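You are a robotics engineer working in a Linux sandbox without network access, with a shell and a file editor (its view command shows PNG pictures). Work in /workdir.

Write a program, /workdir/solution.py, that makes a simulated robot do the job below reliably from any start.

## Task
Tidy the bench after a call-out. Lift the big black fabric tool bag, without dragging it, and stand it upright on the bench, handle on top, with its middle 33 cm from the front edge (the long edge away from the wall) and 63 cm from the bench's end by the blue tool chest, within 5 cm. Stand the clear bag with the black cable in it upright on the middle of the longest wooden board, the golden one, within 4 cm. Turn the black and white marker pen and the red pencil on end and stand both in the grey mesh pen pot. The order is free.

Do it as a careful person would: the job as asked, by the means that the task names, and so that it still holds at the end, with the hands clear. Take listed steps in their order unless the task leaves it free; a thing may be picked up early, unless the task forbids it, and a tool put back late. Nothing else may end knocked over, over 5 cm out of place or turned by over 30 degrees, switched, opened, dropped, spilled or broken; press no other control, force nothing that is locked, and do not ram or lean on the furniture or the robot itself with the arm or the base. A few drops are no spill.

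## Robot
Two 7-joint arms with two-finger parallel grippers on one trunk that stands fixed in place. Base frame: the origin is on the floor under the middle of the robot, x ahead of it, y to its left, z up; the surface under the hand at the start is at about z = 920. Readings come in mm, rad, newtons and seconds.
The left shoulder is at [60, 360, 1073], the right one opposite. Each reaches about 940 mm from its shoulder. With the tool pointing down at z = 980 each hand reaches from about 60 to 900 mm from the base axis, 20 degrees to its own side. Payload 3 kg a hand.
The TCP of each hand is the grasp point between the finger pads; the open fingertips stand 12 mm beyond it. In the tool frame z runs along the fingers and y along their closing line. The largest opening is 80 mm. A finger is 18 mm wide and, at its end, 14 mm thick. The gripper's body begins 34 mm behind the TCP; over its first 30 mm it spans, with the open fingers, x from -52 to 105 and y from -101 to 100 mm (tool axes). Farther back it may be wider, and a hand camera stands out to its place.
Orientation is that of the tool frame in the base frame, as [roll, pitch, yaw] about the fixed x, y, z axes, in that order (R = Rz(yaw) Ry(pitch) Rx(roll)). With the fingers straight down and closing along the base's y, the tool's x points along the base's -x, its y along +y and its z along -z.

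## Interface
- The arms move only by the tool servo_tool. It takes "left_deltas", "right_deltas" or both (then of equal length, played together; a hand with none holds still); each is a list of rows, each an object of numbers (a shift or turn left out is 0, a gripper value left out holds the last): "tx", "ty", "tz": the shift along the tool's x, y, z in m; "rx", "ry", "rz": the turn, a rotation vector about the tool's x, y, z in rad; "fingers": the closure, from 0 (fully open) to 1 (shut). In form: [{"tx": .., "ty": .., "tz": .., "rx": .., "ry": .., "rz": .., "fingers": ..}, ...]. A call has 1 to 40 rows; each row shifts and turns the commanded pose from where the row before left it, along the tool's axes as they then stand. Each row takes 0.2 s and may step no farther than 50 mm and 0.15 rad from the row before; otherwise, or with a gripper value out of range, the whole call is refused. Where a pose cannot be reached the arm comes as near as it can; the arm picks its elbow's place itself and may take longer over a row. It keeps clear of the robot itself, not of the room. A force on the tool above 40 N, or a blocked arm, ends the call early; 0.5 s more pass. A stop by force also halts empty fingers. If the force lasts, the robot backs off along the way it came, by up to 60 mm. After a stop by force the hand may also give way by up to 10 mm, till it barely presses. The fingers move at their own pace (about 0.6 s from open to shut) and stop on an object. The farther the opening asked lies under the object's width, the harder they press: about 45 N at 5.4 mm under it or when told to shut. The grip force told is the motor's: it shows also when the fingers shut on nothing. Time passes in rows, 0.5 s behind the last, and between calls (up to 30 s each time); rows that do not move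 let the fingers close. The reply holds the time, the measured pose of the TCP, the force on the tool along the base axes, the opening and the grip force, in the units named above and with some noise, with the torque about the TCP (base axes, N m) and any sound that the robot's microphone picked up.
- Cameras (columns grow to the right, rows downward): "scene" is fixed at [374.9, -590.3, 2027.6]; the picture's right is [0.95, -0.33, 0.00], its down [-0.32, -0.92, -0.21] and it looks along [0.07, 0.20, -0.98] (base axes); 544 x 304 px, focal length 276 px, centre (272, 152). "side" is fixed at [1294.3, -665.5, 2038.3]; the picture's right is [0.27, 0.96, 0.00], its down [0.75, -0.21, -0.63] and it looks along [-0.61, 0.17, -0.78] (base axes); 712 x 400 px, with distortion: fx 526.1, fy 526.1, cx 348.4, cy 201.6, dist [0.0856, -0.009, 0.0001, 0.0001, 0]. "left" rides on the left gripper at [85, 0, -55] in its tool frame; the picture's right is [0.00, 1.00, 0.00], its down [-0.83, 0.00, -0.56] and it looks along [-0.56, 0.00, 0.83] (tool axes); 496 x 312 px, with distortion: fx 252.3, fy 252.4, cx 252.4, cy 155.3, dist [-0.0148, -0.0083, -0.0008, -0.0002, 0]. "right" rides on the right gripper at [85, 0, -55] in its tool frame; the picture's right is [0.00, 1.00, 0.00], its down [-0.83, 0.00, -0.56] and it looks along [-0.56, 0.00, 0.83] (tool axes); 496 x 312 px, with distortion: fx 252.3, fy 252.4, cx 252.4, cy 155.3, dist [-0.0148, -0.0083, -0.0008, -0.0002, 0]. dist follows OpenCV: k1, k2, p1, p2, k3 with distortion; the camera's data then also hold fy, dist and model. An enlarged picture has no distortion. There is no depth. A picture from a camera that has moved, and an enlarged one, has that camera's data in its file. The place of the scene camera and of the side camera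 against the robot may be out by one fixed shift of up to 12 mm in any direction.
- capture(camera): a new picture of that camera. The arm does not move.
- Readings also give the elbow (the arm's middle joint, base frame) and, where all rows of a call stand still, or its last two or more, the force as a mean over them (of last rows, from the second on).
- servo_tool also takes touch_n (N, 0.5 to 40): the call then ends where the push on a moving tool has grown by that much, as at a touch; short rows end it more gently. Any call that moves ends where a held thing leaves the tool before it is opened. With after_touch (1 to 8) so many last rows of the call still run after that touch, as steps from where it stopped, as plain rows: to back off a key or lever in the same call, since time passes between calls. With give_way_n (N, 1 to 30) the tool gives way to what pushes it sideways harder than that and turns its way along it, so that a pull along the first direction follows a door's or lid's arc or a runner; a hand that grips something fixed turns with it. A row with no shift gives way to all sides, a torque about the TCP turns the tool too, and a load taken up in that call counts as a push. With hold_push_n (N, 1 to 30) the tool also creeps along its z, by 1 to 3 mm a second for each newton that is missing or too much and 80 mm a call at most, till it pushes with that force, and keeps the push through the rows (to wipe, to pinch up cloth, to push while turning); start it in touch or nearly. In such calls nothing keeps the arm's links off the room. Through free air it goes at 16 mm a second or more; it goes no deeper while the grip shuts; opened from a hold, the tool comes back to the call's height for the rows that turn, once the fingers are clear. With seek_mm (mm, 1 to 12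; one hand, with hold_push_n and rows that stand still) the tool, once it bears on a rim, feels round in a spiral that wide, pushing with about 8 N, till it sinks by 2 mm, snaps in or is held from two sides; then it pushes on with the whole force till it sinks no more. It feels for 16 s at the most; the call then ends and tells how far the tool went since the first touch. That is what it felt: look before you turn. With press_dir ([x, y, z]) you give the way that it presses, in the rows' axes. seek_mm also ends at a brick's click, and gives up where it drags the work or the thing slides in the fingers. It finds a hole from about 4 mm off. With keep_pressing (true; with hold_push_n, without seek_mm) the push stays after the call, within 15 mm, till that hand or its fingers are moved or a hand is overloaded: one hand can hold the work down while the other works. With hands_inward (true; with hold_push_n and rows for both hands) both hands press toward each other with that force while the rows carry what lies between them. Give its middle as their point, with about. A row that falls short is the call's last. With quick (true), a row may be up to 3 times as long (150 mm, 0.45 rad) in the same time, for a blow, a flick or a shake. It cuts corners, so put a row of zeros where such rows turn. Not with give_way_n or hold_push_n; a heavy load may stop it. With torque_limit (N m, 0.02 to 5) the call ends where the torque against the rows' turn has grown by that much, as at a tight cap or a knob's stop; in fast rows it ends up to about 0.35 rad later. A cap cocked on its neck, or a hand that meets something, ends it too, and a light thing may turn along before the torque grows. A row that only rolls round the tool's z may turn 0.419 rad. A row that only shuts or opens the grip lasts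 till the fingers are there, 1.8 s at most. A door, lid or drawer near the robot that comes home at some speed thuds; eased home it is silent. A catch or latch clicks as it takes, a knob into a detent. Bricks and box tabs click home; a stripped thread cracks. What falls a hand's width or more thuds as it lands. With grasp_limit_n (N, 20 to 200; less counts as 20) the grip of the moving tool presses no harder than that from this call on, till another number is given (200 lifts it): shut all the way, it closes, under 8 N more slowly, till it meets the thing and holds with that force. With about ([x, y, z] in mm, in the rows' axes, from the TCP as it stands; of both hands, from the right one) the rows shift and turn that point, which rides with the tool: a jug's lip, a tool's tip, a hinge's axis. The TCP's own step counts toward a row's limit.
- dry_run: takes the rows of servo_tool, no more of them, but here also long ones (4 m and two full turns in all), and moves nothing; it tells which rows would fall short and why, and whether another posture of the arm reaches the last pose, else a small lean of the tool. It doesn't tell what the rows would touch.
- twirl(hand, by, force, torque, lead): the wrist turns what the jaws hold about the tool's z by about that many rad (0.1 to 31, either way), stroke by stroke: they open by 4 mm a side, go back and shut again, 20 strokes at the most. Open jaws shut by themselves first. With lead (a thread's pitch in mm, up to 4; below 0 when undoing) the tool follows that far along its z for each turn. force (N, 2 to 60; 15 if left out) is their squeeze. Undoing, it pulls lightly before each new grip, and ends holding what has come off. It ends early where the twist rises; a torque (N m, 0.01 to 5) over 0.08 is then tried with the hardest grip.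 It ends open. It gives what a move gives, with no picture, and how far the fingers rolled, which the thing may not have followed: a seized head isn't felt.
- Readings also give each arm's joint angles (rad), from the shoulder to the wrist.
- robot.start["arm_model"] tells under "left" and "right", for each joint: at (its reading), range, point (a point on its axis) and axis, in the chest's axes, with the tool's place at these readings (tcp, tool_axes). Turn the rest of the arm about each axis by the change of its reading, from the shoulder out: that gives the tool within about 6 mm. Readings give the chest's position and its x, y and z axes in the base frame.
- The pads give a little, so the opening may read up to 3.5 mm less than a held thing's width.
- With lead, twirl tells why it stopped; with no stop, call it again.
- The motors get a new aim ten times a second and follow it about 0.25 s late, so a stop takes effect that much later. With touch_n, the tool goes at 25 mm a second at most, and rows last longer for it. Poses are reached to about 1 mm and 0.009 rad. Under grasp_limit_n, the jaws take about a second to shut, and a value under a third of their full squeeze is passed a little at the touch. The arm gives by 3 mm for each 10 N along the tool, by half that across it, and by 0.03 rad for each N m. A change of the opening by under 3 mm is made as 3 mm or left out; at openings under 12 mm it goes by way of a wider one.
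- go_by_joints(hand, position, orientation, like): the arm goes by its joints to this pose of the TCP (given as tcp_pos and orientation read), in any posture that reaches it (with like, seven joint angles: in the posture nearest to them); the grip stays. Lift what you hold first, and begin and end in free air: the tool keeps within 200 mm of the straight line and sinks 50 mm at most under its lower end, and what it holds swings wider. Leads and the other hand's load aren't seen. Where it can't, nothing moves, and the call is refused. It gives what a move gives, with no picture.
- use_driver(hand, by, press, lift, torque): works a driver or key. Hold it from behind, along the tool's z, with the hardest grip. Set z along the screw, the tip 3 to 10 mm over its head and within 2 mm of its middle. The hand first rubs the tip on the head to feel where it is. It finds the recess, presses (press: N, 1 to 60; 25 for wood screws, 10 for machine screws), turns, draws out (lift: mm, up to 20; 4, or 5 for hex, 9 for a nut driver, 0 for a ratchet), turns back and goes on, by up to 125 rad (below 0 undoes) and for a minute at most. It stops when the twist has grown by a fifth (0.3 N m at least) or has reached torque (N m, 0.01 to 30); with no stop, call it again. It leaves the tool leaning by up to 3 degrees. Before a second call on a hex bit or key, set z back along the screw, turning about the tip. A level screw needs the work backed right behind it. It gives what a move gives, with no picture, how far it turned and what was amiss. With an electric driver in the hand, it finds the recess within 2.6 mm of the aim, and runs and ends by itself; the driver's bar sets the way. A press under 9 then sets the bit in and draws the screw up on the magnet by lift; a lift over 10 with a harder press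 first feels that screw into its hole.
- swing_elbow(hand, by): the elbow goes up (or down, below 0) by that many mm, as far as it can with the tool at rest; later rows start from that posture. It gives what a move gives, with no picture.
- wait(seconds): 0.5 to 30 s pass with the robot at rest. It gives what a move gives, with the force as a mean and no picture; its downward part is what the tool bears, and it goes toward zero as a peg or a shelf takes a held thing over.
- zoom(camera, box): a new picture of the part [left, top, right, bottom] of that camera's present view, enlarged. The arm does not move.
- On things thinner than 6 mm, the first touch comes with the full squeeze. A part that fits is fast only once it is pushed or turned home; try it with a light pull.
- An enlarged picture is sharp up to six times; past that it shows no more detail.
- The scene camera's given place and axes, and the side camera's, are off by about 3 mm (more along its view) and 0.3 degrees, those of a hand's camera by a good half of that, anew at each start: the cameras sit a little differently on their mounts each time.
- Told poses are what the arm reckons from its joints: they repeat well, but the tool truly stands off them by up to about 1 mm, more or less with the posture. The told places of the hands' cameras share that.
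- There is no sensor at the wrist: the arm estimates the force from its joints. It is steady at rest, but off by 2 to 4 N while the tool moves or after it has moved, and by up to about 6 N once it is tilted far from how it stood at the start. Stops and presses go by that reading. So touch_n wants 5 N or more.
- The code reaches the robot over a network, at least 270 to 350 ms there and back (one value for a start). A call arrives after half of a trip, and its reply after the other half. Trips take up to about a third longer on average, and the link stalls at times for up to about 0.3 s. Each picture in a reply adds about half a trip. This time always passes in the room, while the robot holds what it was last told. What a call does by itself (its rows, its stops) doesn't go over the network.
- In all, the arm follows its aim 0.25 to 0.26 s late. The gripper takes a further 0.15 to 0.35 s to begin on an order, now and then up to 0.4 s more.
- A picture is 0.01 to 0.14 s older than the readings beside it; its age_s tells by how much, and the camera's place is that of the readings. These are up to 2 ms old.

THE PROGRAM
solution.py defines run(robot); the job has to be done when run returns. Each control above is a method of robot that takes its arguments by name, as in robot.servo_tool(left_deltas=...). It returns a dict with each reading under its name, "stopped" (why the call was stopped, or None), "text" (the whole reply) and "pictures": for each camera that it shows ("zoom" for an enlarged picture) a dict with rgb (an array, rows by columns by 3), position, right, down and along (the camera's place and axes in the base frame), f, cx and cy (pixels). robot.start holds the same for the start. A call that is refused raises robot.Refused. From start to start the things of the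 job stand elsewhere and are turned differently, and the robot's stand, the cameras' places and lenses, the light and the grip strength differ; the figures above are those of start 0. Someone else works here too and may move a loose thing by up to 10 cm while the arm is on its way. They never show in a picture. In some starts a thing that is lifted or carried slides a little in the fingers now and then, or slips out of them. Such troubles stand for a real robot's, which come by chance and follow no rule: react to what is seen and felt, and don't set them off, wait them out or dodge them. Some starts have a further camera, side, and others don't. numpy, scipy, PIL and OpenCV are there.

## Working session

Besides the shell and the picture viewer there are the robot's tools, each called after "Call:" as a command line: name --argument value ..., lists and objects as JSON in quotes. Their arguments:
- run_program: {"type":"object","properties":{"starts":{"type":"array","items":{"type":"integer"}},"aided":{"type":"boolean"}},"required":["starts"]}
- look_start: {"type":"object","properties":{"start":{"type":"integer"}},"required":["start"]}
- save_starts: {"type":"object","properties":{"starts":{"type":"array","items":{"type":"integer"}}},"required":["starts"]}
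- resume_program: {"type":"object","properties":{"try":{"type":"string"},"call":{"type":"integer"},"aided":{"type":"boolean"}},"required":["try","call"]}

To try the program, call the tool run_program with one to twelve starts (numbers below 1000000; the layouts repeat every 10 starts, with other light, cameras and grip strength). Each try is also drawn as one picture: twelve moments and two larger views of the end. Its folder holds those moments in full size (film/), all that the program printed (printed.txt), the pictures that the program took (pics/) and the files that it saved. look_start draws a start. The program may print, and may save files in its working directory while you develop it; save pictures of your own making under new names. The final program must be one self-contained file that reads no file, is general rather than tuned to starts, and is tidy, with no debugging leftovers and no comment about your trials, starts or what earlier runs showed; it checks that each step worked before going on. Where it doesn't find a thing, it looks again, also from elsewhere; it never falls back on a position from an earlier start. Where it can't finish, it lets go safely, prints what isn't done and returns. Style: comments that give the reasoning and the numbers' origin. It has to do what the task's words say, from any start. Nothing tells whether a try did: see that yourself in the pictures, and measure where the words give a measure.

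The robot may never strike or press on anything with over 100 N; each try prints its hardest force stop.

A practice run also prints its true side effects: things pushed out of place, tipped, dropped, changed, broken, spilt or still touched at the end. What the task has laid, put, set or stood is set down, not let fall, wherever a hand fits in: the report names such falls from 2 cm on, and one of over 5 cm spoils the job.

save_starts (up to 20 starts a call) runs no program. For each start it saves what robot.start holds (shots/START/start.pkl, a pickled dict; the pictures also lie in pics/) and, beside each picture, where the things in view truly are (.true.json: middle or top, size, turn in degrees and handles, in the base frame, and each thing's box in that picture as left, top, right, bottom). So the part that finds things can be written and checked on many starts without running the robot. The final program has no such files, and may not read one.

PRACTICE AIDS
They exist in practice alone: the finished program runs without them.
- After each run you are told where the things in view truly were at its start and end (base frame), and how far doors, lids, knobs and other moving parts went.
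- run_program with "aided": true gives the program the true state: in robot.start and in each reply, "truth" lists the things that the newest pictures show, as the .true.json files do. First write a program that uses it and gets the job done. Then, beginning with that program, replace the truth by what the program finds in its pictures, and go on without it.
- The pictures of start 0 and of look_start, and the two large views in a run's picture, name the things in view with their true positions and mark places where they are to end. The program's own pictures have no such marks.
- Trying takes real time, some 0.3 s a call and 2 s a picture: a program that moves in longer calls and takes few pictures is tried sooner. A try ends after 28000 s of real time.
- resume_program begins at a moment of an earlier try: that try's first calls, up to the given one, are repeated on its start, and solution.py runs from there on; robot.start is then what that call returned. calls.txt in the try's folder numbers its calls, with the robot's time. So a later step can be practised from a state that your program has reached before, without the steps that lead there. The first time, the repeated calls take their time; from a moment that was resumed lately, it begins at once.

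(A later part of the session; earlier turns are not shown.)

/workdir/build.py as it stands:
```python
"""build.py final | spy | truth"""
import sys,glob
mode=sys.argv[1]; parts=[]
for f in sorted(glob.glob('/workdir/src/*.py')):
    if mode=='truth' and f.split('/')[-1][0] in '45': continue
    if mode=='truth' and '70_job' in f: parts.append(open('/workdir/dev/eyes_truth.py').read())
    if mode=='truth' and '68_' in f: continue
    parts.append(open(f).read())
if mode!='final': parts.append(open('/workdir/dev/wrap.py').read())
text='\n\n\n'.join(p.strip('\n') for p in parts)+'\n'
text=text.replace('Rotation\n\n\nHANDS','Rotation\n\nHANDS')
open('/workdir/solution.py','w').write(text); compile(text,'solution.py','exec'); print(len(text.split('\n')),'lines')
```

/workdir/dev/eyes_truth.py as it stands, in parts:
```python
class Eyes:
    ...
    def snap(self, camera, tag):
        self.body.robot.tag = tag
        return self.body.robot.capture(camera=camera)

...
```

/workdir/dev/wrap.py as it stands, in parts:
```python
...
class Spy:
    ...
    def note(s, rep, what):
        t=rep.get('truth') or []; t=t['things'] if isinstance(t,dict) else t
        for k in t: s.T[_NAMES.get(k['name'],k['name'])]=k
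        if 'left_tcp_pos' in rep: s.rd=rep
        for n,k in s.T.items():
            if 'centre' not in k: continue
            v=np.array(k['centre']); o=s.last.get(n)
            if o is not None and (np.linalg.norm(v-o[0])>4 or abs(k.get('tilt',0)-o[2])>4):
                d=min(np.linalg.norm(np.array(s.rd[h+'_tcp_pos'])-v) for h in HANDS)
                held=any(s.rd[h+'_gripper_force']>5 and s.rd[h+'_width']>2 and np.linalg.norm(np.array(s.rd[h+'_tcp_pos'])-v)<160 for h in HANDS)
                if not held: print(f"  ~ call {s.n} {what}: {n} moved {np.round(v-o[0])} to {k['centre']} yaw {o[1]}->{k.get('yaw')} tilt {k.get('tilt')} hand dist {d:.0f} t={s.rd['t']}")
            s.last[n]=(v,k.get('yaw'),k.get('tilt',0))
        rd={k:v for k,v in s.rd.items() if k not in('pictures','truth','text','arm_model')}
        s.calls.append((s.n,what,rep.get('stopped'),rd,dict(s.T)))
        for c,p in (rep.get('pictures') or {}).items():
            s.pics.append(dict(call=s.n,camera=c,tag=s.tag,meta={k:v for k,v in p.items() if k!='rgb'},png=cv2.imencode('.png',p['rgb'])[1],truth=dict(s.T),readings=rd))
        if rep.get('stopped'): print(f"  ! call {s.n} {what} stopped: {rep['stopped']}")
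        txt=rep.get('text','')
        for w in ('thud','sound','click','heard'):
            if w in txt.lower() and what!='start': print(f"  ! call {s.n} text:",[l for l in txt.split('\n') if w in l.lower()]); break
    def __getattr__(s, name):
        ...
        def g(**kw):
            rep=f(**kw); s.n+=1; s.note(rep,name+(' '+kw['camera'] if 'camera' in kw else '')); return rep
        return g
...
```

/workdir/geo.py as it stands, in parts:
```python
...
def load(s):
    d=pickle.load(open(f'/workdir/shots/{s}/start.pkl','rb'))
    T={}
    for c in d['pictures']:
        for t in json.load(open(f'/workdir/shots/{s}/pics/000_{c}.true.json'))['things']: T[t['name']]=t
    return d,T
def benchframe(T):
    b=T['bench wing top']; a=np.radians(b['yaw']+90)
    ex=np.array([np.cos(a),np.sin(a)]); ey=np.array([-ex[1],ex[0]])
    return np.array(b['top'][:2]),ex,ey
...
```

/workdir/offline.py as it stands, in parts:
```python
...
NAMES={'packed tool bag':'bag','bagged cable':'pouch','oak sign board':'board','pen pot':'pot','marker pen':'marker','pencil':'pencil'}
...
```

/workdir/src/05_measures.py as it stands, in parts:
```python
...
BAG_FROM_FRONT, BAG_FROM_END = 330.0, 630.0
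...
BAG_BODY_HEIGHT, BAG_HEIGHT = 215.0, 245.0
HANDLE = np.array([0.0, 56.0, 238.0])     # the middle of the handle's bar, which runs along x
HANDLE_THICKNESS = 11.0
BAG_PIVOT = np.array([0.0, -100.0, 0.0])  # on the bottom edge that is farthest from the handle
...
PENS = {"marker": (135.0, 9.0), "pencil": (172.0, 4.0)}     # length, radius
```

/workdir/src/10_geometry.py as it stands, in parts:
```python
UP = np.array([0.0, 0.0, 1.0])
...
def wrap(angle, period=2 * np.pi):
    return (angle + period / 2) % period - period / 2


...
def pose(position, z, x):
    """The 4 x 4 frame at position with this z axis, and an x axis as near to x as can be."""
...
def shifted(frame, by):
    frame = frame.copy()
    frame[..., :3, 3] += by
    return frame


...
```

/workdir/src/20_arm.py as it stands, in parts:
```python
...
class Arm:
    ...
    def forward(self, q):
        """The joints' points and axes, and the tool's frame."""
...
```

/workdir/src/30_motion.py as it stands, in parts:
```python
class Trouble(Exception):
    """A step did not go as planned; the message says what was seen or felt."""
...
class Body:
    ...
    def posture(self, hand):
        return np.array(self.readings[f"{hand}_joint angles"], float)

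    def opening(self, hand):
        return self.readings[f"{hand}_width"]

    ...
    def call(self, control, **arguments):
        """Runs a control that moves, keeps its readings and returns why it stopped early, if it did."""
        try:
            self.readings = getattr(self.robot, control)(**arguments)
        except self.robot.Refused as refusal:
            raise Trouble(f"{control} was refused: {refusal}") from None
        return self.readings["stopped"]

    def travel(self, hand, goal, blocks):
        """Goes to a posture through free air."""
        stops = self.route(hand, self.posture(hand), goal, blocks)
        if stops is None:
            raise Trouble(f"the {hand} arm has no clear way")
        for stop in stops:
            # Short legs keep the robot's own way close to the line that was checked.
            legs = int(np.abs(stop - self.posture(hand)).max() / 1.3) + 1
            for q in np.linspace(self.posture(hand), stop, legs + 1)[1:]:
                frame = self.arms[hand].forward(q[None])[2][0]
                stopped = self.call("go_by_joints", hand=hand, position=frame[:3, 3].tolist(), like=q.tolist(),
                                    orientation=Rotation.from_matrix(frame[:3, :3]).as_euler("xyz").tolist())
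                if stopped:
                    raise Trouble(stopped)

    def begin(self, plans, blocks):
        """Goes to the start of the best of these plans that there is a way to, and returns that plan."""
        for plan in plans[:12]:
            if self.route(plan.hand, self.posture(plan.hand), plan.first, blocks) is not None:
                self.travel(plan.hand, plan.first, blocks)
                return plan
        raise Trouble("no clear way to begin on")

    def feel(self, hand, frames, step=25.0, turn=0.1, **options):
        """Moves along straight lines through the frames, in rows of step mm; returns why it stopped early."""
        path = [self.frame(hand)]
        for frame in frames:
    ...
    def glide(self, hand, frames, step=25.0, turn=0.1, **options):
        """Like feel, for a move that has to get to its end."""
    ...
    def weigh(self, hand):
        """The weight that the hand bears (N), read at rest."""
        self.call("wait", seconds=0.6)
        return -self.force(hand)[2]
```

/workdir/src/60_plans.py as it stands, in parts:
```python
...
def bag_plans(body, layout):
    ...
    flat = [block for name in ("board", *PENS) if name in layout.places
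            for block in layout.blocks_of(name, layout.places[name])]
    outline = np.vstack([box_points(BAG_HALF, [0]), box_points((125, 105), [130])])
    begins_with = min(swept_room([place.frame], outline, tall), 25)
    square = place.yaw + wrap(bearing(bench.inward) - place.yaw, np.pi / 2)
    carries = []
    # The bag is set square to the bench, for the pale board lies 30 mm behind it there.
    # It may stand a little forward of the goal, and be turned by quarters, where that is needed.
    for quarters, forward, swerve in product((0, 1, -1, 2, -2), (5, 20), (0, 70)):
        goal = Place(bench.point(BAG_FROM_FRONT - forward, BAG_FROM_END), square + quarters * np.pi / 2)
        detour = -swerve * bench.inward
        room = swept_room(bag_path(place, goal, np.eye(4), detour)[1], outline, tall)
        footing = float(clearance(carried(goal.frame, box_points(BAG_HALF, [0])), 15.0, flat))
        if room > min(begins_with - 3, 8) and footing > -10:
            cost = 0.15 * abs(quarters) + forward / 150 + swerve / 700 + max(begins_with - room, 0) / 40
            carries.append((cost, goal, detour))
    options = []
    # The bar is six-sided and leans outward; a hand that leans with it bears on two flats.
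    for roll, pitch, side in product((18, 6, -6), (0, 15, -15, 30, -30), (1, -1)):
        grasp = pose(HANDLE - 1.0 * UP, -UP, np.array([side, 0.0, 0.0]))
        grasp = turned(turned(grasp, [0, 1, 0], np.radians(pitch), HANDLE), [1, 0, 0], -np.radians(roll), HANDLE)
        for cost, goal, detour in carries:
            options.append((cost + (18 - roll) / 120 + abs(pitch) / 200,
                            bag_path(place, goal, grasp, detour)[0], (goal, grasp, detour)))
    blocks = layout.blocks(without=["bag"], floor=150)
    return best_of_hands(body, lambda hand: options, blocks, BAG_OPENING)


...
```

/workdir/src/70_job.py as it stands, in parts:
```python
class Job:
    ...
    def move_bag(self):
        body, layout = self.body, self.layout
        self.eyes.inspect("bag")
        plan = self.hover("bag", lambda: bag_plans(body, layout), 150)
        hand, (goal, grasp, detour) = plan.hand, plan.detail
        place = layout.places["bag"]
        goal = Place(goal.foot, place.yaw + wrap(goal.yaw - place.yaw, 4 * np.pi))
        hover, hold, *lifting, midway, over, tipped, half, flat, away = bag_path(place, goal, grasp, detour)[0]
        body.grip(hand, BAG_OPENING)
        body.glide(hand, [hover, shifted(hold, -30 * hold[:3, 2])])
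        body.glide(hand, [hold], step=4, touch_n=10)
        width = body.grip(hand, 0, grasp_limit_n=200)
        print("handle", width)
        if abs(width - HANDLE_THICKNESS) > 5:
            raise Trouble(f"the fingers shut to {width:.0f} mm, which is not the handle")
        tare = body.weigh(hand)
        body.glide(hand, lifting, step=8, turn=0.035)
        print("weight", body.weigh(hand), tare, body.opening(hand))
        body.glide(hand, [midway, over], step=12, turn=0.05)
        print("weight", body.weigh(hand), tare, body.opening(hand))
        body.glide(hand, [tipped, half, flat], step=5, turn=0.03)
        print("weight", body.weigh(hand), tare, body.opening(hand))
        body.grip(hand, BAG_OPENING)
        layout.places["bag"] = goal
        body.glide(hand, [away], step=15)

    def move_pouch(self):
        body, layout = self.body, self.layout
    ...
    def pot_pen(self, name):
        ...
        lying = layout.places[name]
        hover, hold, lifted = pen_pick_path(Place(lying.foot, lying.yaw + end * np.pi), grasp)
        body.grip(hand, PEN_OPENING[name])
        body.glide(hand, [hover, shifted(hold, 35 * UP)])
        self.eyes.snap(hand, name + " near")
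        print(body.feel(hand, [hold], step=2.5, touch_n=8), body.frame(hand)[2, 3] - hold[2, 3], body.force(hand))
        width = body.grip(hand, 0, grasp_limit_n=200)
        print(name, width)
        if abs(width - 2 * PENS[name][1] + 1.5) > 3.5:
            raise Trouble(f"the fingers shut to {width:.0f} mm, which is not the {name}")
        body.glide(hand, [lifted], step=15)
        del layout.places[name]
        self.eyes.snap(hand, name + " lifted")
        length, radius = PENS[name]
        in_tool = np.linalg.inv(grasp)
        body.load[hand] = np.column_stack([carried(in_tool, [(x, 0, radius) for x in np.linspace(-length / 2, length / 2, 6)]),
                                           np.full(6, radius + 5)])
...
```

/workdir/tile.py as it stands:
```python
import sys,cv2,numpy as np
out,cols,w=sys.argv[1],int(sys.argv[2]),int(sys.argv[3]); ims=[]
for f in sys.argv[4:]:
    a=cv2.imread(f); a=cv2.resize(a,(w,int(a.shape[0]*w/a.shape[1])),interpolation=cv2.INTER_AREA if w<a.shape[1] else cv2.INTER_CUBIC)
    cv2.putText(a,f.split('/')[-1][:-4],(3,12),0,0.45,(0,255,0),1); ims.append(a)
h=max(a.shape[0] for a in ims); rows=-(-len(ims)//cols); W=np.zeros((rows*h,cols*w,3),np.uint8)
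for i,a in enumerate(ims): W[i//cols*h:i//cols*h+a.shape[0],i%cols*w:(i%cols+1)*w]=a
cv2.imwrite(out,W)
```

```bash
cd /workdir; cat runs/006_start1/printed.txt | cut -c1-260 | head -40; ls runs/006_start1
```

```text
handle 13.9
weight 26.3 -0.7 10.9
weight 24.8 -0.7 10.9
weight 6.2 -0.7 12.2
  ~ call 44 servo_tool: bag moved [21. -1.  4.] to [597.0, 477.0, 1053.0] yaw -90.0->-90.0 tilt 8 hand dist 117 t=78.7
  ~ call 44 servo_tool: bench brush moved [-49.  26.  -9.] to [635.0, 765.0, 950.0] yaw -86.0->-83.0 tilt 177 hand dist 359 t=78.7
  ~ call 45 servo_tool: bag moved [41.  0. 34.] to [638.0, 477.0, 1087.0] yaw -90.0->-89.0 tilt 18 hand dist 121 t=80.3
TROUBLE the left arm fell short by 17 mm
  ~ call 46 capture left: bag moved [-12.   0.   2.] to [626.0, 477.0, 1089.0] yaw -89.0->-89.0 tilt 13 hand dist 119 t=80.3
  ~ call 47 capture right: bag moved [24.  0. -4.] to [650.0, 477.0, 1085.0] yaw -89.0->-89.0 tilt 24 hand dist 124 t=80.3
  ~ call 48 servo_tool: bag moved [  6.   1. -14.] to [656.0, 478.0, 1071.0] yaw -89.0->-89.0 tilt 20 hand dist 130 t=83.4
  ~ call 49 servo_tool: bag moved [  1.  -2. 109.] to [657.0, 476.0, 1180.0] yaw -89.0->-89.0 tilt 21 hand dist 130 t=85.4
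  ~ call 50 go_by_joints: bag moved [-233.  238.   77.] to [424.0, 714.0, 1257.0] yaw -89.0->-4.0 tilt 21 hand dist 123 t=87.7
  ~ call 51 go_by_joints: bag moved [-295.   33.    3.] to [129.0, 747.0, 1260.0] yaw -4.0->68.0 tilt 23 hand dist 119 t=90.1
  ~ call 52 capture scene: bag moved [11. -3.  2.] to [140.0, 744.0, 1262.0] yaw 68.0->68.0 tilt 18 hand dist 114 t=90.1
  ~ call 53 zoom scene: bag moved [-8.  1. -1.] to [132.0, 745.0, 1261.0] yaw 68.0->68.0 tilt 22 hand dist 117 t=90.1
  ~ call 54 zoom scene: bag moved [ 6. -1.  0.] to [138.0, 744.0, 1261.0] yaw 68.0->68.0 tilt 19 hand dist 116 t=90.1
  ~ call 59 go_by_joints: bag moved [ 252. -204.   -1.] to [388.0, 540.0, 1260.0] yaw 68.0->17.0 tilt 24 hand dist 117 t=95.0
  ~ call 60 capture left: bag moved [ 6. 42.  2.] to [394.0, 582.0, 1262.0] yaw 17.0->13.0 tilt 37 hand dist 126 t=95.0
  ~ call 61 go_by_joints: bag moved [  16. -352.   -1.] to [410.0, 230.0, 1261.0] yaw 13.0->-45.0 tilt 24 hand dist 120 t=97.2
  ~ call 62 capture left: bag moved [30.  1. -1.] to [440.0, 231.0, 1260.0] yaw -45.0->-45.0 tilt 30 hand dist 123 t=97.2
  ~ call 63 go_by_joints: bag moved [-286.  536.    5.] to [154.0, 767.0, 1265.0] yaw -45.0->59.0 tilt 20 hand dist 111 t=100.1
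  ~ call 64 capture right: bag moved [ -3. -47.   1.] to [151.0, 720.0, 1266.0] yaw 59.0->58.0 tilt 15 hand dist 112 t=100.1
  ~ call 65 go_by_joints: bag moved [-29.  22.  -7.] to [122.0, 742.0, 1259.0] yaw 58.0->55.0 tilt 28 hand dist 122 t=102.3
  ~ call 66 capture right: bag moved [10. 19.  1.] to [132.0, 761.0, 1260.0] yaw 55.0->54.0 tilt 27 hand dist 119 t=102.3
  ~ call 67 go_by_joints: bag moved [  4. -13.   0.] to [136.0, 748.0, 1260.0] yaw 54.0->53.0 tilt 23 hand dist 118 t=104.5
  ~ call 68 capture right: bag moved [ 18. -26.   6.] to [154.0, 722.0, 1266.0] yaw 53.0->53.0 tilt 12 hand dist 112 t=104.5
  ~ call 69 go_by_joints: bag moved [-16.  17.  -6.] to [138.0, 739.0, 1260.0] yaw 53.0->53.0 tilt 20 hand dist 117 t=107.2
  ~ call 70 go_by_joints: bag moved [-132.  -53. -458.] to [6.0, 686.0, 802.0] yaw 53.0->91.0 tilt 73 hand dist 522 t=109.8
  ! call 70 go_by_joints stopped: stopped (left hand): the arm was blocked (upper arm on something outside); the commanded pose is now the measured one
TROUBLE stopped (left hand): the arm was blocked (upper arm on something outside); the commanded pose is now the measured one
  ~ call 71 capture left: bag moved [-172.   64. -643.] to [-166.0, 750.0, 159.0] yaw 91.0->-64.0 tilt 95 hand dist 1182 t=109.8
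  ~ call 72 capture right: bag moved [-341.   80.  -30.] to [-507.0, 830.0, 129.0] yaw -64.0->-85.0 tilt 105 hand dist 1321 t=109.8
  ~ call 73 go_by_joints: bag moved [ 4. -5. -3.] to [-503.0, 825.0, 126.0] yaw -85.0->-129.0 tilt 104 hand dist 1424 t=113.3
TROUBLE no way to handle the bag was found
  ~ call 132 servo_tool: pine offcut moved [  0.   0. -18.] to [970.0, -25.0, 929.0] yaw -105.0->-70.0 tilt 0 hand dist 426 t=198.5
pouch 64.9
pouch 64.9
  ! call 141 servo_tool stopped: stopped in row 12 (left hand): the force on the tool changed by as much as was asked; the commanded pose now lies on the row's line, as far along as the tool got
stopped in row 12 (left hand): the force on the tool changed by as much as was asked; the commanded pose now lies on the row's line, as far along as the tool got -0.12048132139148038 [ 2.2 -0.7 -2. ]
calls.txt
film
film.png
log.pkl
pics
printed.txt
solution.py
```

View /workdir/runs/006_start1/film.png

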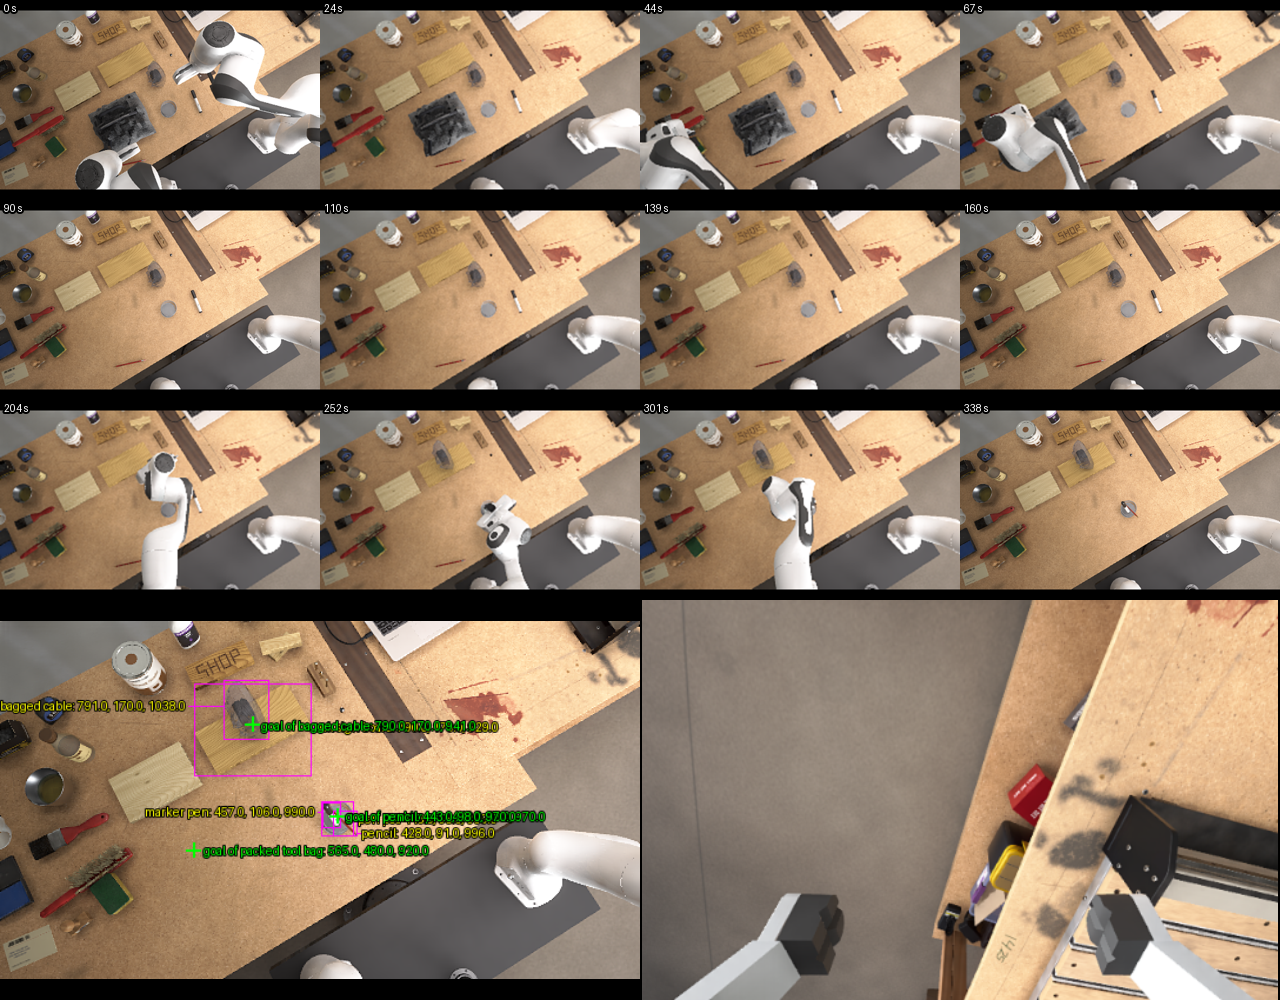

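```bash
cd /workdir; cat > lg.py <<'EOF'
import pickle,sys,numpy as np
L=pickle.load(open(f'runs/{sys.argv[1]}/log.pkl','rb')); a,b=int(sys.argv[2]),int(sys.argv[3]); h=sys.argv[4]; names=sys.argv[5:]
for n,w,st,rd,T in L['calls']:
    if a<=n<=b:
        print(n,w,rd['t'],rd[h+'_tcp_pos'],np.round(np.degrees(rd[h+'_orientation'])),'F',rd[h+'_force'],'T',rd[h+'_wrist_torque'],'w',rd[h+'_width'],rd[h+'_gripper_force'],*[(T[k].get('centre'),T[k].get('yaw'),T[k].get('tilt'),T[k].get('foot_top_z')) for k in names if k in T],'STOP' if st else '')
EOF
python lg.py 006_start1 32 49 left bag 'bench brush'; cat runs/006_start0/calls.txt
```

```text
32 capture left 47.4 [586.1, 343.1, 1262.1] [-162.   -0.   87.] F [0.1, 0.4, -0.6] T [-0.1, -0.03, 0.04] w 79.9 0.1 ([496.0, 348.0, 1042.0], -93.0, 0, [920.0, 1165.0]) ([685.0, 740.0, 959.0], -88.0, 0, [920.0, 998.0]) 
33 servo_tool 49.3 [586.1, 343.9, 1262.1] [-162.    0.   87.] F [0.4, 0.6, -0.9] T [-0.1, 0.02, 0.0] w 42.2 0.1 ([496.0, 348.0, 1042.0], -93.0, 0, [920.0, 1165.0]) ([685.0, 740.0, 959.0], -88.0, 0, [920.0, 998.0]) 
34 servo_tool 51.1 [560.9, 344.0, 1185.3] [-162.    0.   87.] F [0.3, -0.9, 0.8] T [-0.06, -0.24, -0.14] w 42.2 0.0 ([496.0, 348.0, 1042.0], -93.0, 0, [920.0, 1165.0]) ([685.0, 740.0, 959.0], -88.0, 0, [920.0, 998.0]) 
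35 servo_tool 53.5 [551.1, 345.6, 1157.1] [-162.    0.   87.] F [1.6, -0.7, 1.2] T [-0.08, 0.06, 0.01] w 42.2 0.2 ([496.0, 348.0, 1042.0], -93.0, 0, [920.0, 1165.0]) ([685.0, 740.0, 959.0], -88.0, 0, [920.0, 998.0]) 
36 servo_tool 55.4 [554.2, 345.5, 1156.3] [-162.    0.   87.] F [10.3, -0.5, 0.5] T [-0.23, 0.0, -0.12] w 13.9 24.3 ([496.0, 348.0, 1043.0], -93.0, 0, [920.0, 1166.0]) ([685.0, 740.0, 959.0], -88.0, 0, [920.0, 998.0]) 
37 wait 56.8 [554.2, 345.5, 1156.3] [-162.    0.   87.] F [10.3, -0.6, 0.7] T [-0.22, -0.01, -0.14] w 13.9 24.7 ([496.0, 348.0, 1043.0], -93.0, 0, [920.0, 1166.0]) ([685.0, 740.0, 959.0], -88.0, 0, [920.0, 998.0]) 
38 servo_tool 60.9 [468.1, 349.5, 1225.7] [180.  -0.  87.] F [0.0, -0.7, -25.9] T [0.06, 0.01, 0.03] w 11.2 25.1 ([451.0, 349.0, 1099.0], -93.0, 19, [941.0, 1258.0]) ([685.0, 740.0, 959.0], -88.0, 0, [920.0, 998.0]) 
39 wait 62.4 [468.4, 349.5, 1225.8] [180.  -0.  87.] F [0.3, -0.8, -26.3] T [0.09, -0.09, -0.02] w 10.9 25.0 ([452.0, 349.0, 1099.0], -93.0, 19, [941.0, 1258.0]) ([685.0, 740.0, 959.0], -88.0, 0, [920.0, 998.0]) 
40 servo_tool 66.7 [534.9, 479.6, 1225.3] [-180.    0.   90.] F [0.8, -1.1, -24.9] T [0.05, 0.04, 0.09] w 10.9 25.0 ([517.0, 478.0, 1099.0], -90.0, 19, [940.0, 1258.0]) ([685.0, 740.0, 959.0], -88.0, 0, [920.0, 998.0]) 
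41 wait 68.1 [534.9, 479.6, 1225.3] [-180.    0.   90.] F [1.0, -1.0, -24.8] T [0.04, 0.03, 0.1] w 10.9 25.0 ([517.0, 478.0, 1099.0], -90.0, 19, [940.0, 1258.0]) ([685.0, 740.0, 959.0], -88.0, 0, [920.0, 998.0]) 
42 servo_tool 73.9 [615.9, 479.9, 1159.7] [-161.   -0.   90.] F [2.8, -2.1, -14.4] T [0.36, 0.33, 0.0] w 12.2 25.1 ([574.0, 478.0, 1045.0], -90.0, 8, [906.0, 1184.0]) ([684.0, 739.0, 959.0], -86.0, 0, [920.0, 998.0]) 
43 wait 75.3 [617.0, 479.7, 1164.6] [-162.   -0.   90.] F [10.3, -0.4, -6.2] T [0.12, 0.49, 0.24] w 12.2 25.5 ([576.0, 478.0, 1049.0], -90.0, 8, [910.0, 1189.0]) ([684.0, 739.0, 959.0], -86.0, 0, [920.0, 998.0]) 
44 servo_tool 78.7 [619.8, 480.1, 1167.4] [-161.   -1.   90.] F [10.5, 0.8, -5.5] T [-0.08, 0.11, 0.0] w 43.5 4.2 ([597.0, 477.0, 1053.0], -90.0, 8, [915.0, 1192.0]) ([635.0, 765.0, 950.0], -83.0, 177, [903.0, 998.0]) 
45 servo_tool 80.3 [631.5, 480.9, 1207.4] [-162.    0.   90.] F [0.0, -1.3, -26.4] T [0.01, 0.58, -0.09] w 43.5 4.3 ([638.0, 477.0, 1087.0], -89.0, 18, [929.0, 1244.0]) ([635.0, 765.0, 950.0], -83.0, 177, [903.0, 998.0]) 
46 capture left 80.3 [631.5, 480.9, 1207.4] [-162.    0.   90.] F [0.0, -1.3, -26.4] T [0.01, 0.58, -0.09] w 43.5 4.3 ([626.0, 477.0, 1089.0], -89.0, 13, [939.0, 1238.0]) ([635.0, 765.0, 950.0], -83.0, 177, [903.0, 998.0]) 
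47 capture right 80.3 [631.5, 480.9, 1207.4] [-162.    0.   90.] F [0.0, -1.3, -26.4] T [0.01, 0.58, -0.09] w 43.5 4.3 ([650.0, 477.0, 1085.0], -89.0, 24, [921.0, 1250.0]) ([635.0, 765.0, 950.0], -83.0, 177, [903.0, 998.0]) 
48 servo_tool 83.4 [629.8, 481.1, 1198.6] [-160.    0.   90.] F [1.8, -0.4, -24.9] T [-0.03, 1.0, -0.03] w 79.9 0.6 ([656.0, 478.0, 1071.0], -89.0, 20, [912.0, 1230.0]) ([635.0, 765.0, 950.0], -83.0, 177, [903.0, 998.0]) 
49 servo_tool 85.4 [627.6, 481.1, 1306.4] [-163.    1.   90.] F [2.4, -0.9, -25.0] T [0.08, 1.01, 0.02] w 79.9 0.2 ([657.0, 476.0, 1180.0], -89.0, 21, [1018.0, 1342.0]) ([635.0, 765.0, 950.0], -83.0, 177, [903.0, 998.0]) 
1 2.4 s go_by_joints
```

```bash
cd /workdir; ls runs/006_start1/pics | grep png | head -40 | tr '\n' ' '; python tile.py v/a.png 2 744 runs/006_start1/pics/032_left.png runs/006_start1/pics/046_left.png runs/006_start1/pics/058_left.png runs/006_start1/pics/060_left.png
```

```text
000_left.png 000_right.png 000_scene.png 000_side.png 003_scene.png 004_zoom.png 005_zoom.png 006_zoom.png 007_zoom.png 008_side.png 009_left.png 011_left.png 014_left.png 016_right.png 019_right.png 021_right.png 025_left.png 029_right.png 036_left.png 038_left.png 058_left.png 059_right.png 065_scene.png 066_zoom.png 067_zoom.png 068_zoom.png 069_zoom.png 070_side.png 071_left.png 073_left.png 076_left.png 078_right.png 081_right.png 083_right.png 087_left.png 088_right.png 090_scene.png 091_zoom.png 092_zoom.png 093_zoom.png [ WARN:0@0.010] global loadsave.cpp:275 findDecoder imread_('runs/006_start1/pics/032_left.png'): can't open/read file: check file path/integrity
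Traceback (most recent call last):
  File "/workdir/tile.py", line 4, in <module>
    a=cv2.imread(f); a=cv2.resize(a,(w,int(a.shape[0]*w/a.shape[1])),interpolation=cv2.INTER_AREA if w<a.shape[1] else cv2.INTER_CUBIC)
                                           ^^^^^^^
AttributeError: 'NoneType' object has no attribute 'shape'
```

View /workdir/v/a.png

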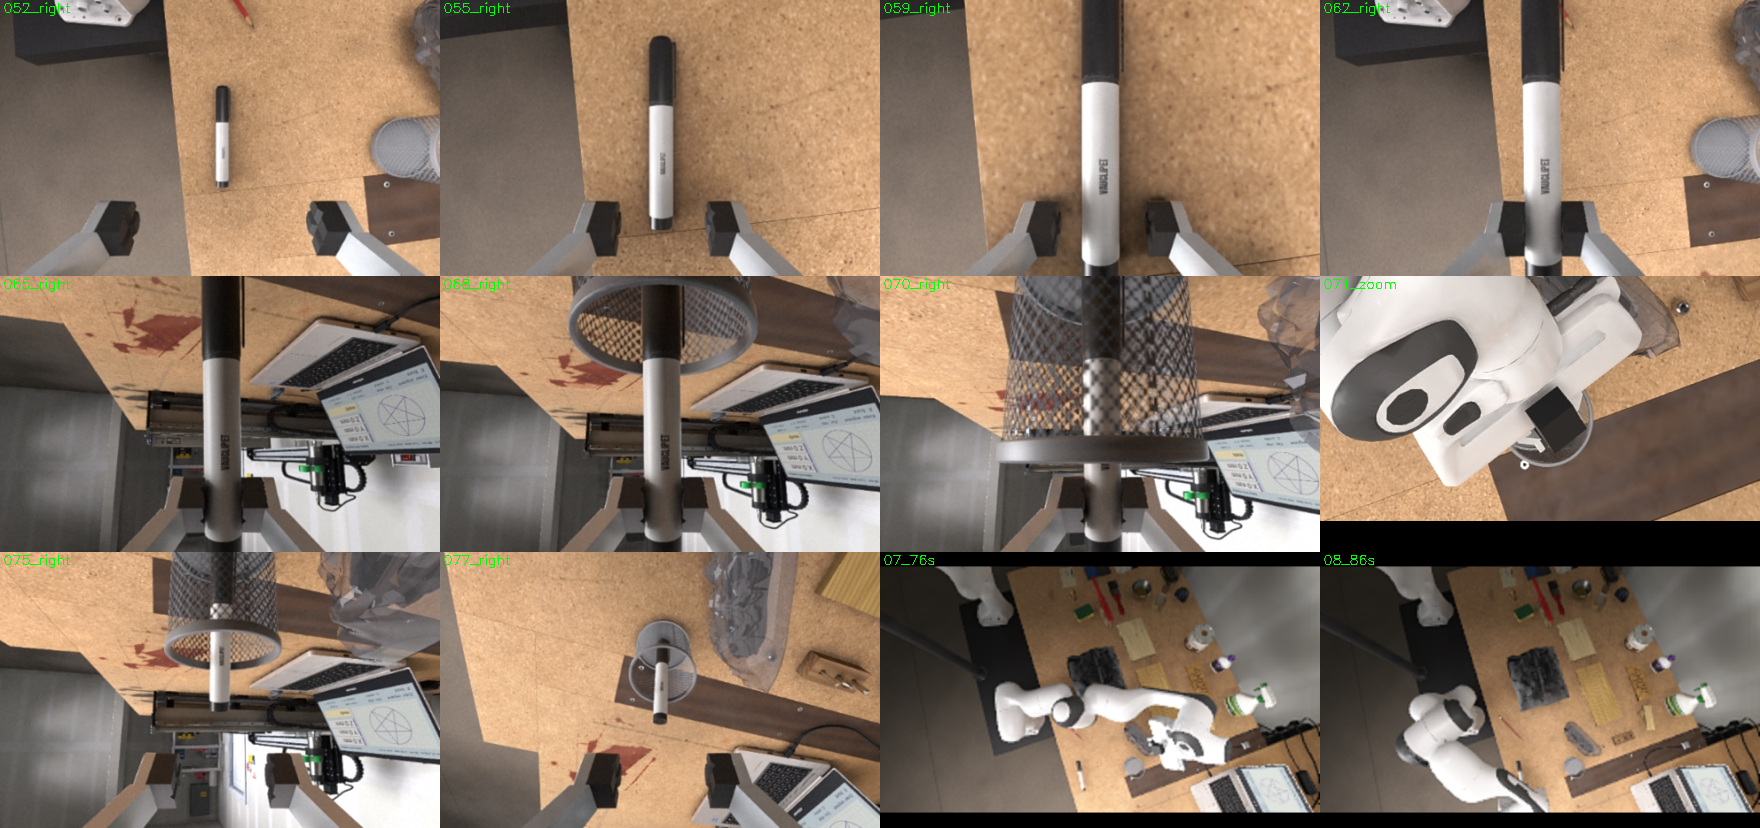

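```bash
cd /workdir; cat > lv.py <<'EOF'
"""lv.py run cols width gamma sel...   (sel: call number, a-b range, or tag substring)"""
import pickle,sys,numpy as np,cv2
def pics(run):
    L=pickle.load(open(f'/workdir/runs/{run}/log.pkl','rb'))
    for p in L['pics']: p['rgb']=cv2.imdecode(p['png'],1)
    return L['pics']
def tile(ims,cols,w,out='/workdir/v/a.png'):
    R=[]
    for a,label in ims:
        a=cv2.resize(np.ascontiguousarray(a),(w,int(a.shape[0]*w/a.shape[1])),interpolation=cv2.INTER_AREA if w<a.shape[1] else cv2.INTER_CUBIC)
        if a.ndim==2: a=np.dstack([a]*3)
        cv2.putText(a,label,(3,12),0,0.45,(0,255,0),1); R.append(a)
    h=max(a.shape[0] for a in R); rows=-(-len(R)//cols); W=np.zeros((rows*h,cols*w,3),np.uint8)
    for i,a in enumerate(R): W[i//cols*h:i//cols*h+a.shape[0],i%cols*w:(i%cols+1)*w]=a
    cv2.imwrite(out,W[...,::-1])
if __name__=='__main__':
    ims=[]
    for run in sys.argv[1].split(','):
      for p in pics(run):
        for s in sys.argv[5:]:
            if s[0].isdigit():
                a,*b=map(int,s.split('-')); ok=a<=p['call']<=(b[0] if b else a)
            else: ok=s in p['tag']
            if ok: ims.append(((255*(p['rgb']/255.)**float(sys.argv[4])).astype(np.uint8),f"{run[-7:]} {p['call']} {p['camera']} {p['tag']}")); break
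    tile(ims,int(sys.argv[2]),int(sys.argv[3]))
EOF
python lv.py 006_start1 2 744 0.6 32 46 58 60
```

```text
(no output)
```

View /workdir/v/a.png

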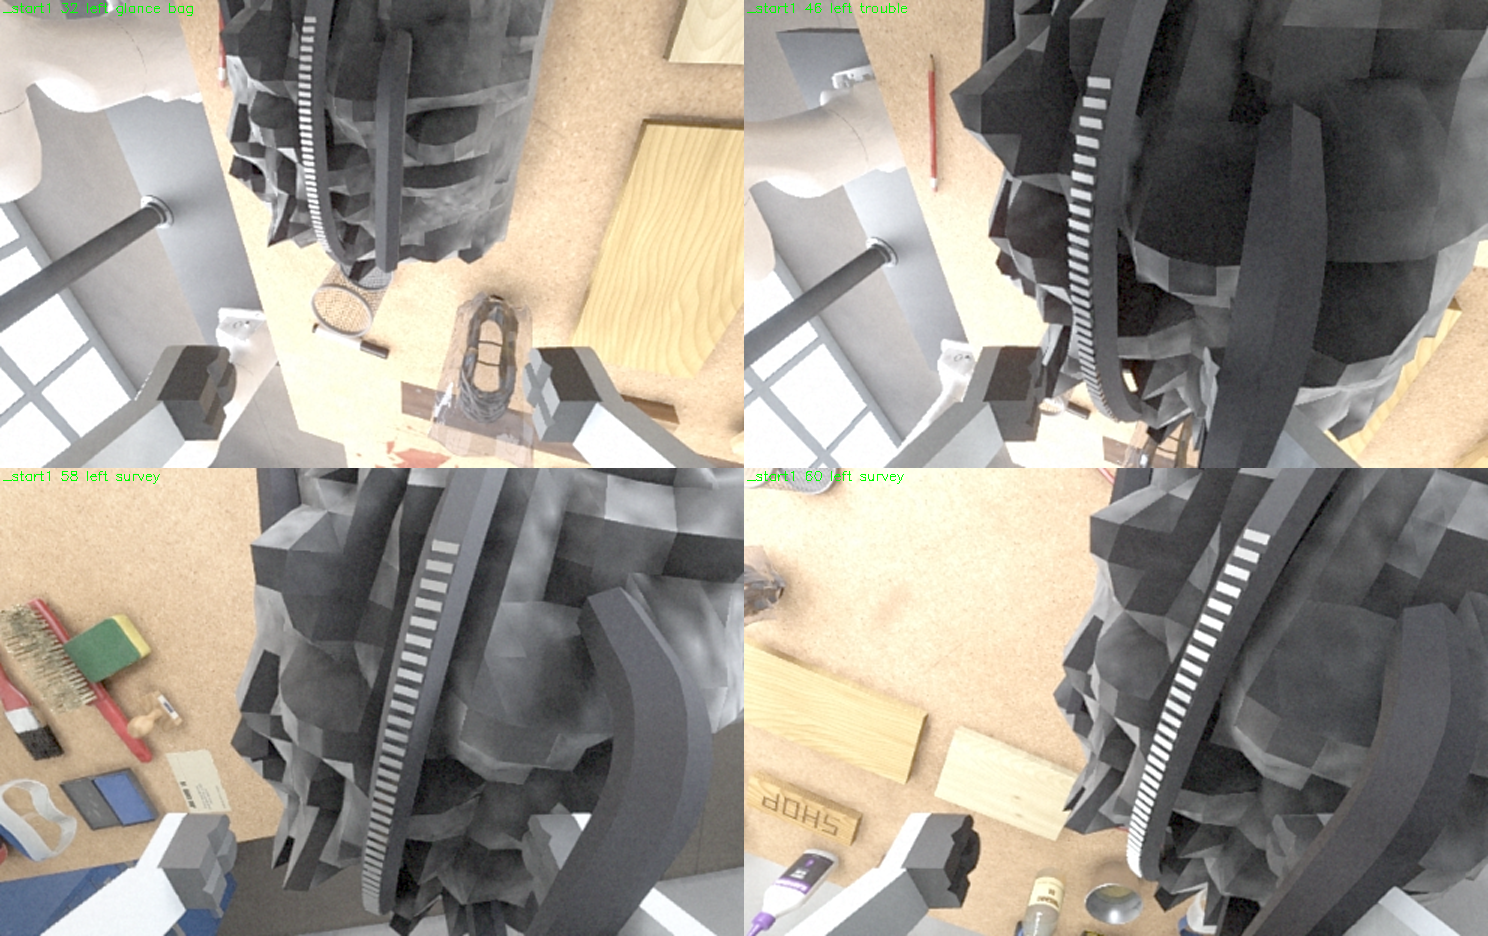

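```bash
cd /workdir; python - <<'EOF'
from offline import *
for s in range(20):
    d,T=load(s); c,ex,ey=benchframe(T)
    print(s,[(k,round((np.array(T[k]['centre'][:2])-c)@ex),round((np.array(T[k]['centre'][:2])-c)@ey)) for k in T if k not in NAMES and 'centre' in T[k]])
EOF
python - <<'EOF'
p='/workdir/src/30_motion.py'; s=open(p).read()
old=s[s.index("        for stop in stops:\n            # Short legs"):s.index("    def begin(")]
new='''        for stop in stops:
            # Short legs keep the robot's own way close to the line that was checked.
            legs = int(np.abs(stop - self.posture(hand)).max() / 1.0) + 1
            for q in np.linspace(self.posture(hand), stop, legs + 1)[1:]:
                self.leg(hand, q)

    def leg(self, hand, q, halvings=2):
        """A move by the joints; where the robot refuses it, in halves, and at last by the servo."""
        frame = self.arms[hand].forward(q[None])[2][0]
        try:
            stopped = self.call("go_by_joints", hand=hand, position=frame[:3, 3].tolist(), like=q.tolist(),
                                orientation=Rotation.from_matrix(frame[:3, :3]).as_euler("xyz").tolist())
        except self.robot.Refused:
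            if not halvings:
                return self.glide(hand, [frame])
            self.leg(hand, (self.posture(hand) + q) / 2, halvings - 1)
            return self.leg(hand, q, halvings - 1)
        if stopped:
            raise Trouble(stopped)

'''
s=s.replace(old,new)
s=s.replace('''        try:
            self.readings = getattr(self.robot, control)(**arguments)
        except self.robot.Refused as refusal:
            raise Trouble(f"{control} was refused: {refusal}") from None
''','''        self.readings = getattr(self.robot, control)(**arguments)
''')
open(p,'w').write(s)
p='/workdir/src/05_measures.py'; s=open(p).read()
s=s.replace("[0.0, 56.0, 238.0]","[0.0, 58.0, 238.0]").replace("HANDLE_THICKNESS = 11.0","HANDLE_THICKNESS = 12.0")
open(p,'w').write(s)
p='/workdir/src/60_plans.py'; s=open(p).read()
s=s.replace("product((0, 1, -1, 2, -2), (5, 20), (0, 70))","product((0, 1, -1, 2, -2), (16,), (0, 70))").replace("BAG_FROM_FRONT - forward, BAG_FROM_END)","BAG_FROM_FRONT - forward, BAG_FROM_END + 18)")
s=s.replace("pose(HANDLE - 1.0 * UP,","pose(HANDLE + 2.5 * UP,")
open(p,'w').write(s)
p='/workdir/src/70_job.py'; s=open(p).read()
s=s.replace('''        body.glide(hand, [away], step=15)

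    def move_pouch''','''        print("weight", body.weigh(hand), tare, body.opening(hand))
        body.glide(hand, [shifted(flat, -25 * flat[:3, 2])], step=5, touch_n=8)
        body.glide(hand, [away], step=15)
        self.eyes.snap(hand, "bag left")

    def move_pouch''').replace("if abs(width - 2 * PENS[name][1] + 1.5) > 3.5","if abs(width - 2 * PENS[name][1] + 0.5) > 4.5")
s=s.replace('''        tare = body.weigh(hand)
''','''        tare = body.weigh(hand)
        self.eyes.snap(hand, "bag gripped")
''').replace('''        body.glide(hand, [tipped, half, flat]''','''        self.eyes.snap(hand, "bag over")
        body.glide(hand, [tipped, half, flat]''')
open(p,'w').write(s)
p='/workdir/dev/wrap.py'; s=open(p).read()
s=s.replace("            rep=f(**kw); s.n+=1;","""            try: rep=f(**kw)
            except s.Refused as e: print('  ! refused',name,e,kw if name=='go_by_joints' else ''); raise
            if name=='go_by_joints' and np.abs(np.array(rep[kw['hand']+'_joint angles'])-kw['like']).max()>0.15: print('  ! posture differs',np.round(kw['like'],2),rep[kw['hand']+'_joint angles'])
            s.n+=1;""")
s=s.replace("if 'centre' not in k: continue","if 'centre' not in k or n=='pine offcut': continue").replace("{rep['stopped']}\")","{rep['stopped'][:90]}\")")
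open(p,'w').write(s)
EOF
sed -i 's/print(body.feel(\(.*\)), body.frame(hand)/print(bool(body.feel(\1)), body.frame(hand)/' src/70_job.py; python build.py truth
```

```text
0 [('sponge', -145, 235), ('bench brush', -35, 260), ('rubber stamp', -170, 345)]
1 []
2 []
3 []
4 []
5 [('bench brush', -35, 260), ('sponge', -145, 235)]
6 [('spare collet', -10, -560)]
7 [('sponge', -145, 235), ('bench brush', -35, 260)]
8 []
9 [('spare collet', -10, -560), ('maple plaque', 70, 0)]
10 [('bench brush', -35, 260), ('sponge', -145, 235), ('rubber stamp', -170, 345)]
11 [('sponge', -145, 235), ('bench brush', -35, 260), ('spare collet', -10, -560), ('maple plaque', 70, 0)]
12 []
13 []
14 []
15 [('sponge', -145, 235), ('bench brush', -35, 260)]
16 [('spare collet', -10, -560)]
17 []
18 []
19 [('spare collet', -10, -560), ('straight router bit', 70, -555), ('v groove router bit', 100, -555), ('ball nose router bit', 130, -555), ('cutter block', 100, -555), ('maple plaque', 70, 0)]
1019 lines
```

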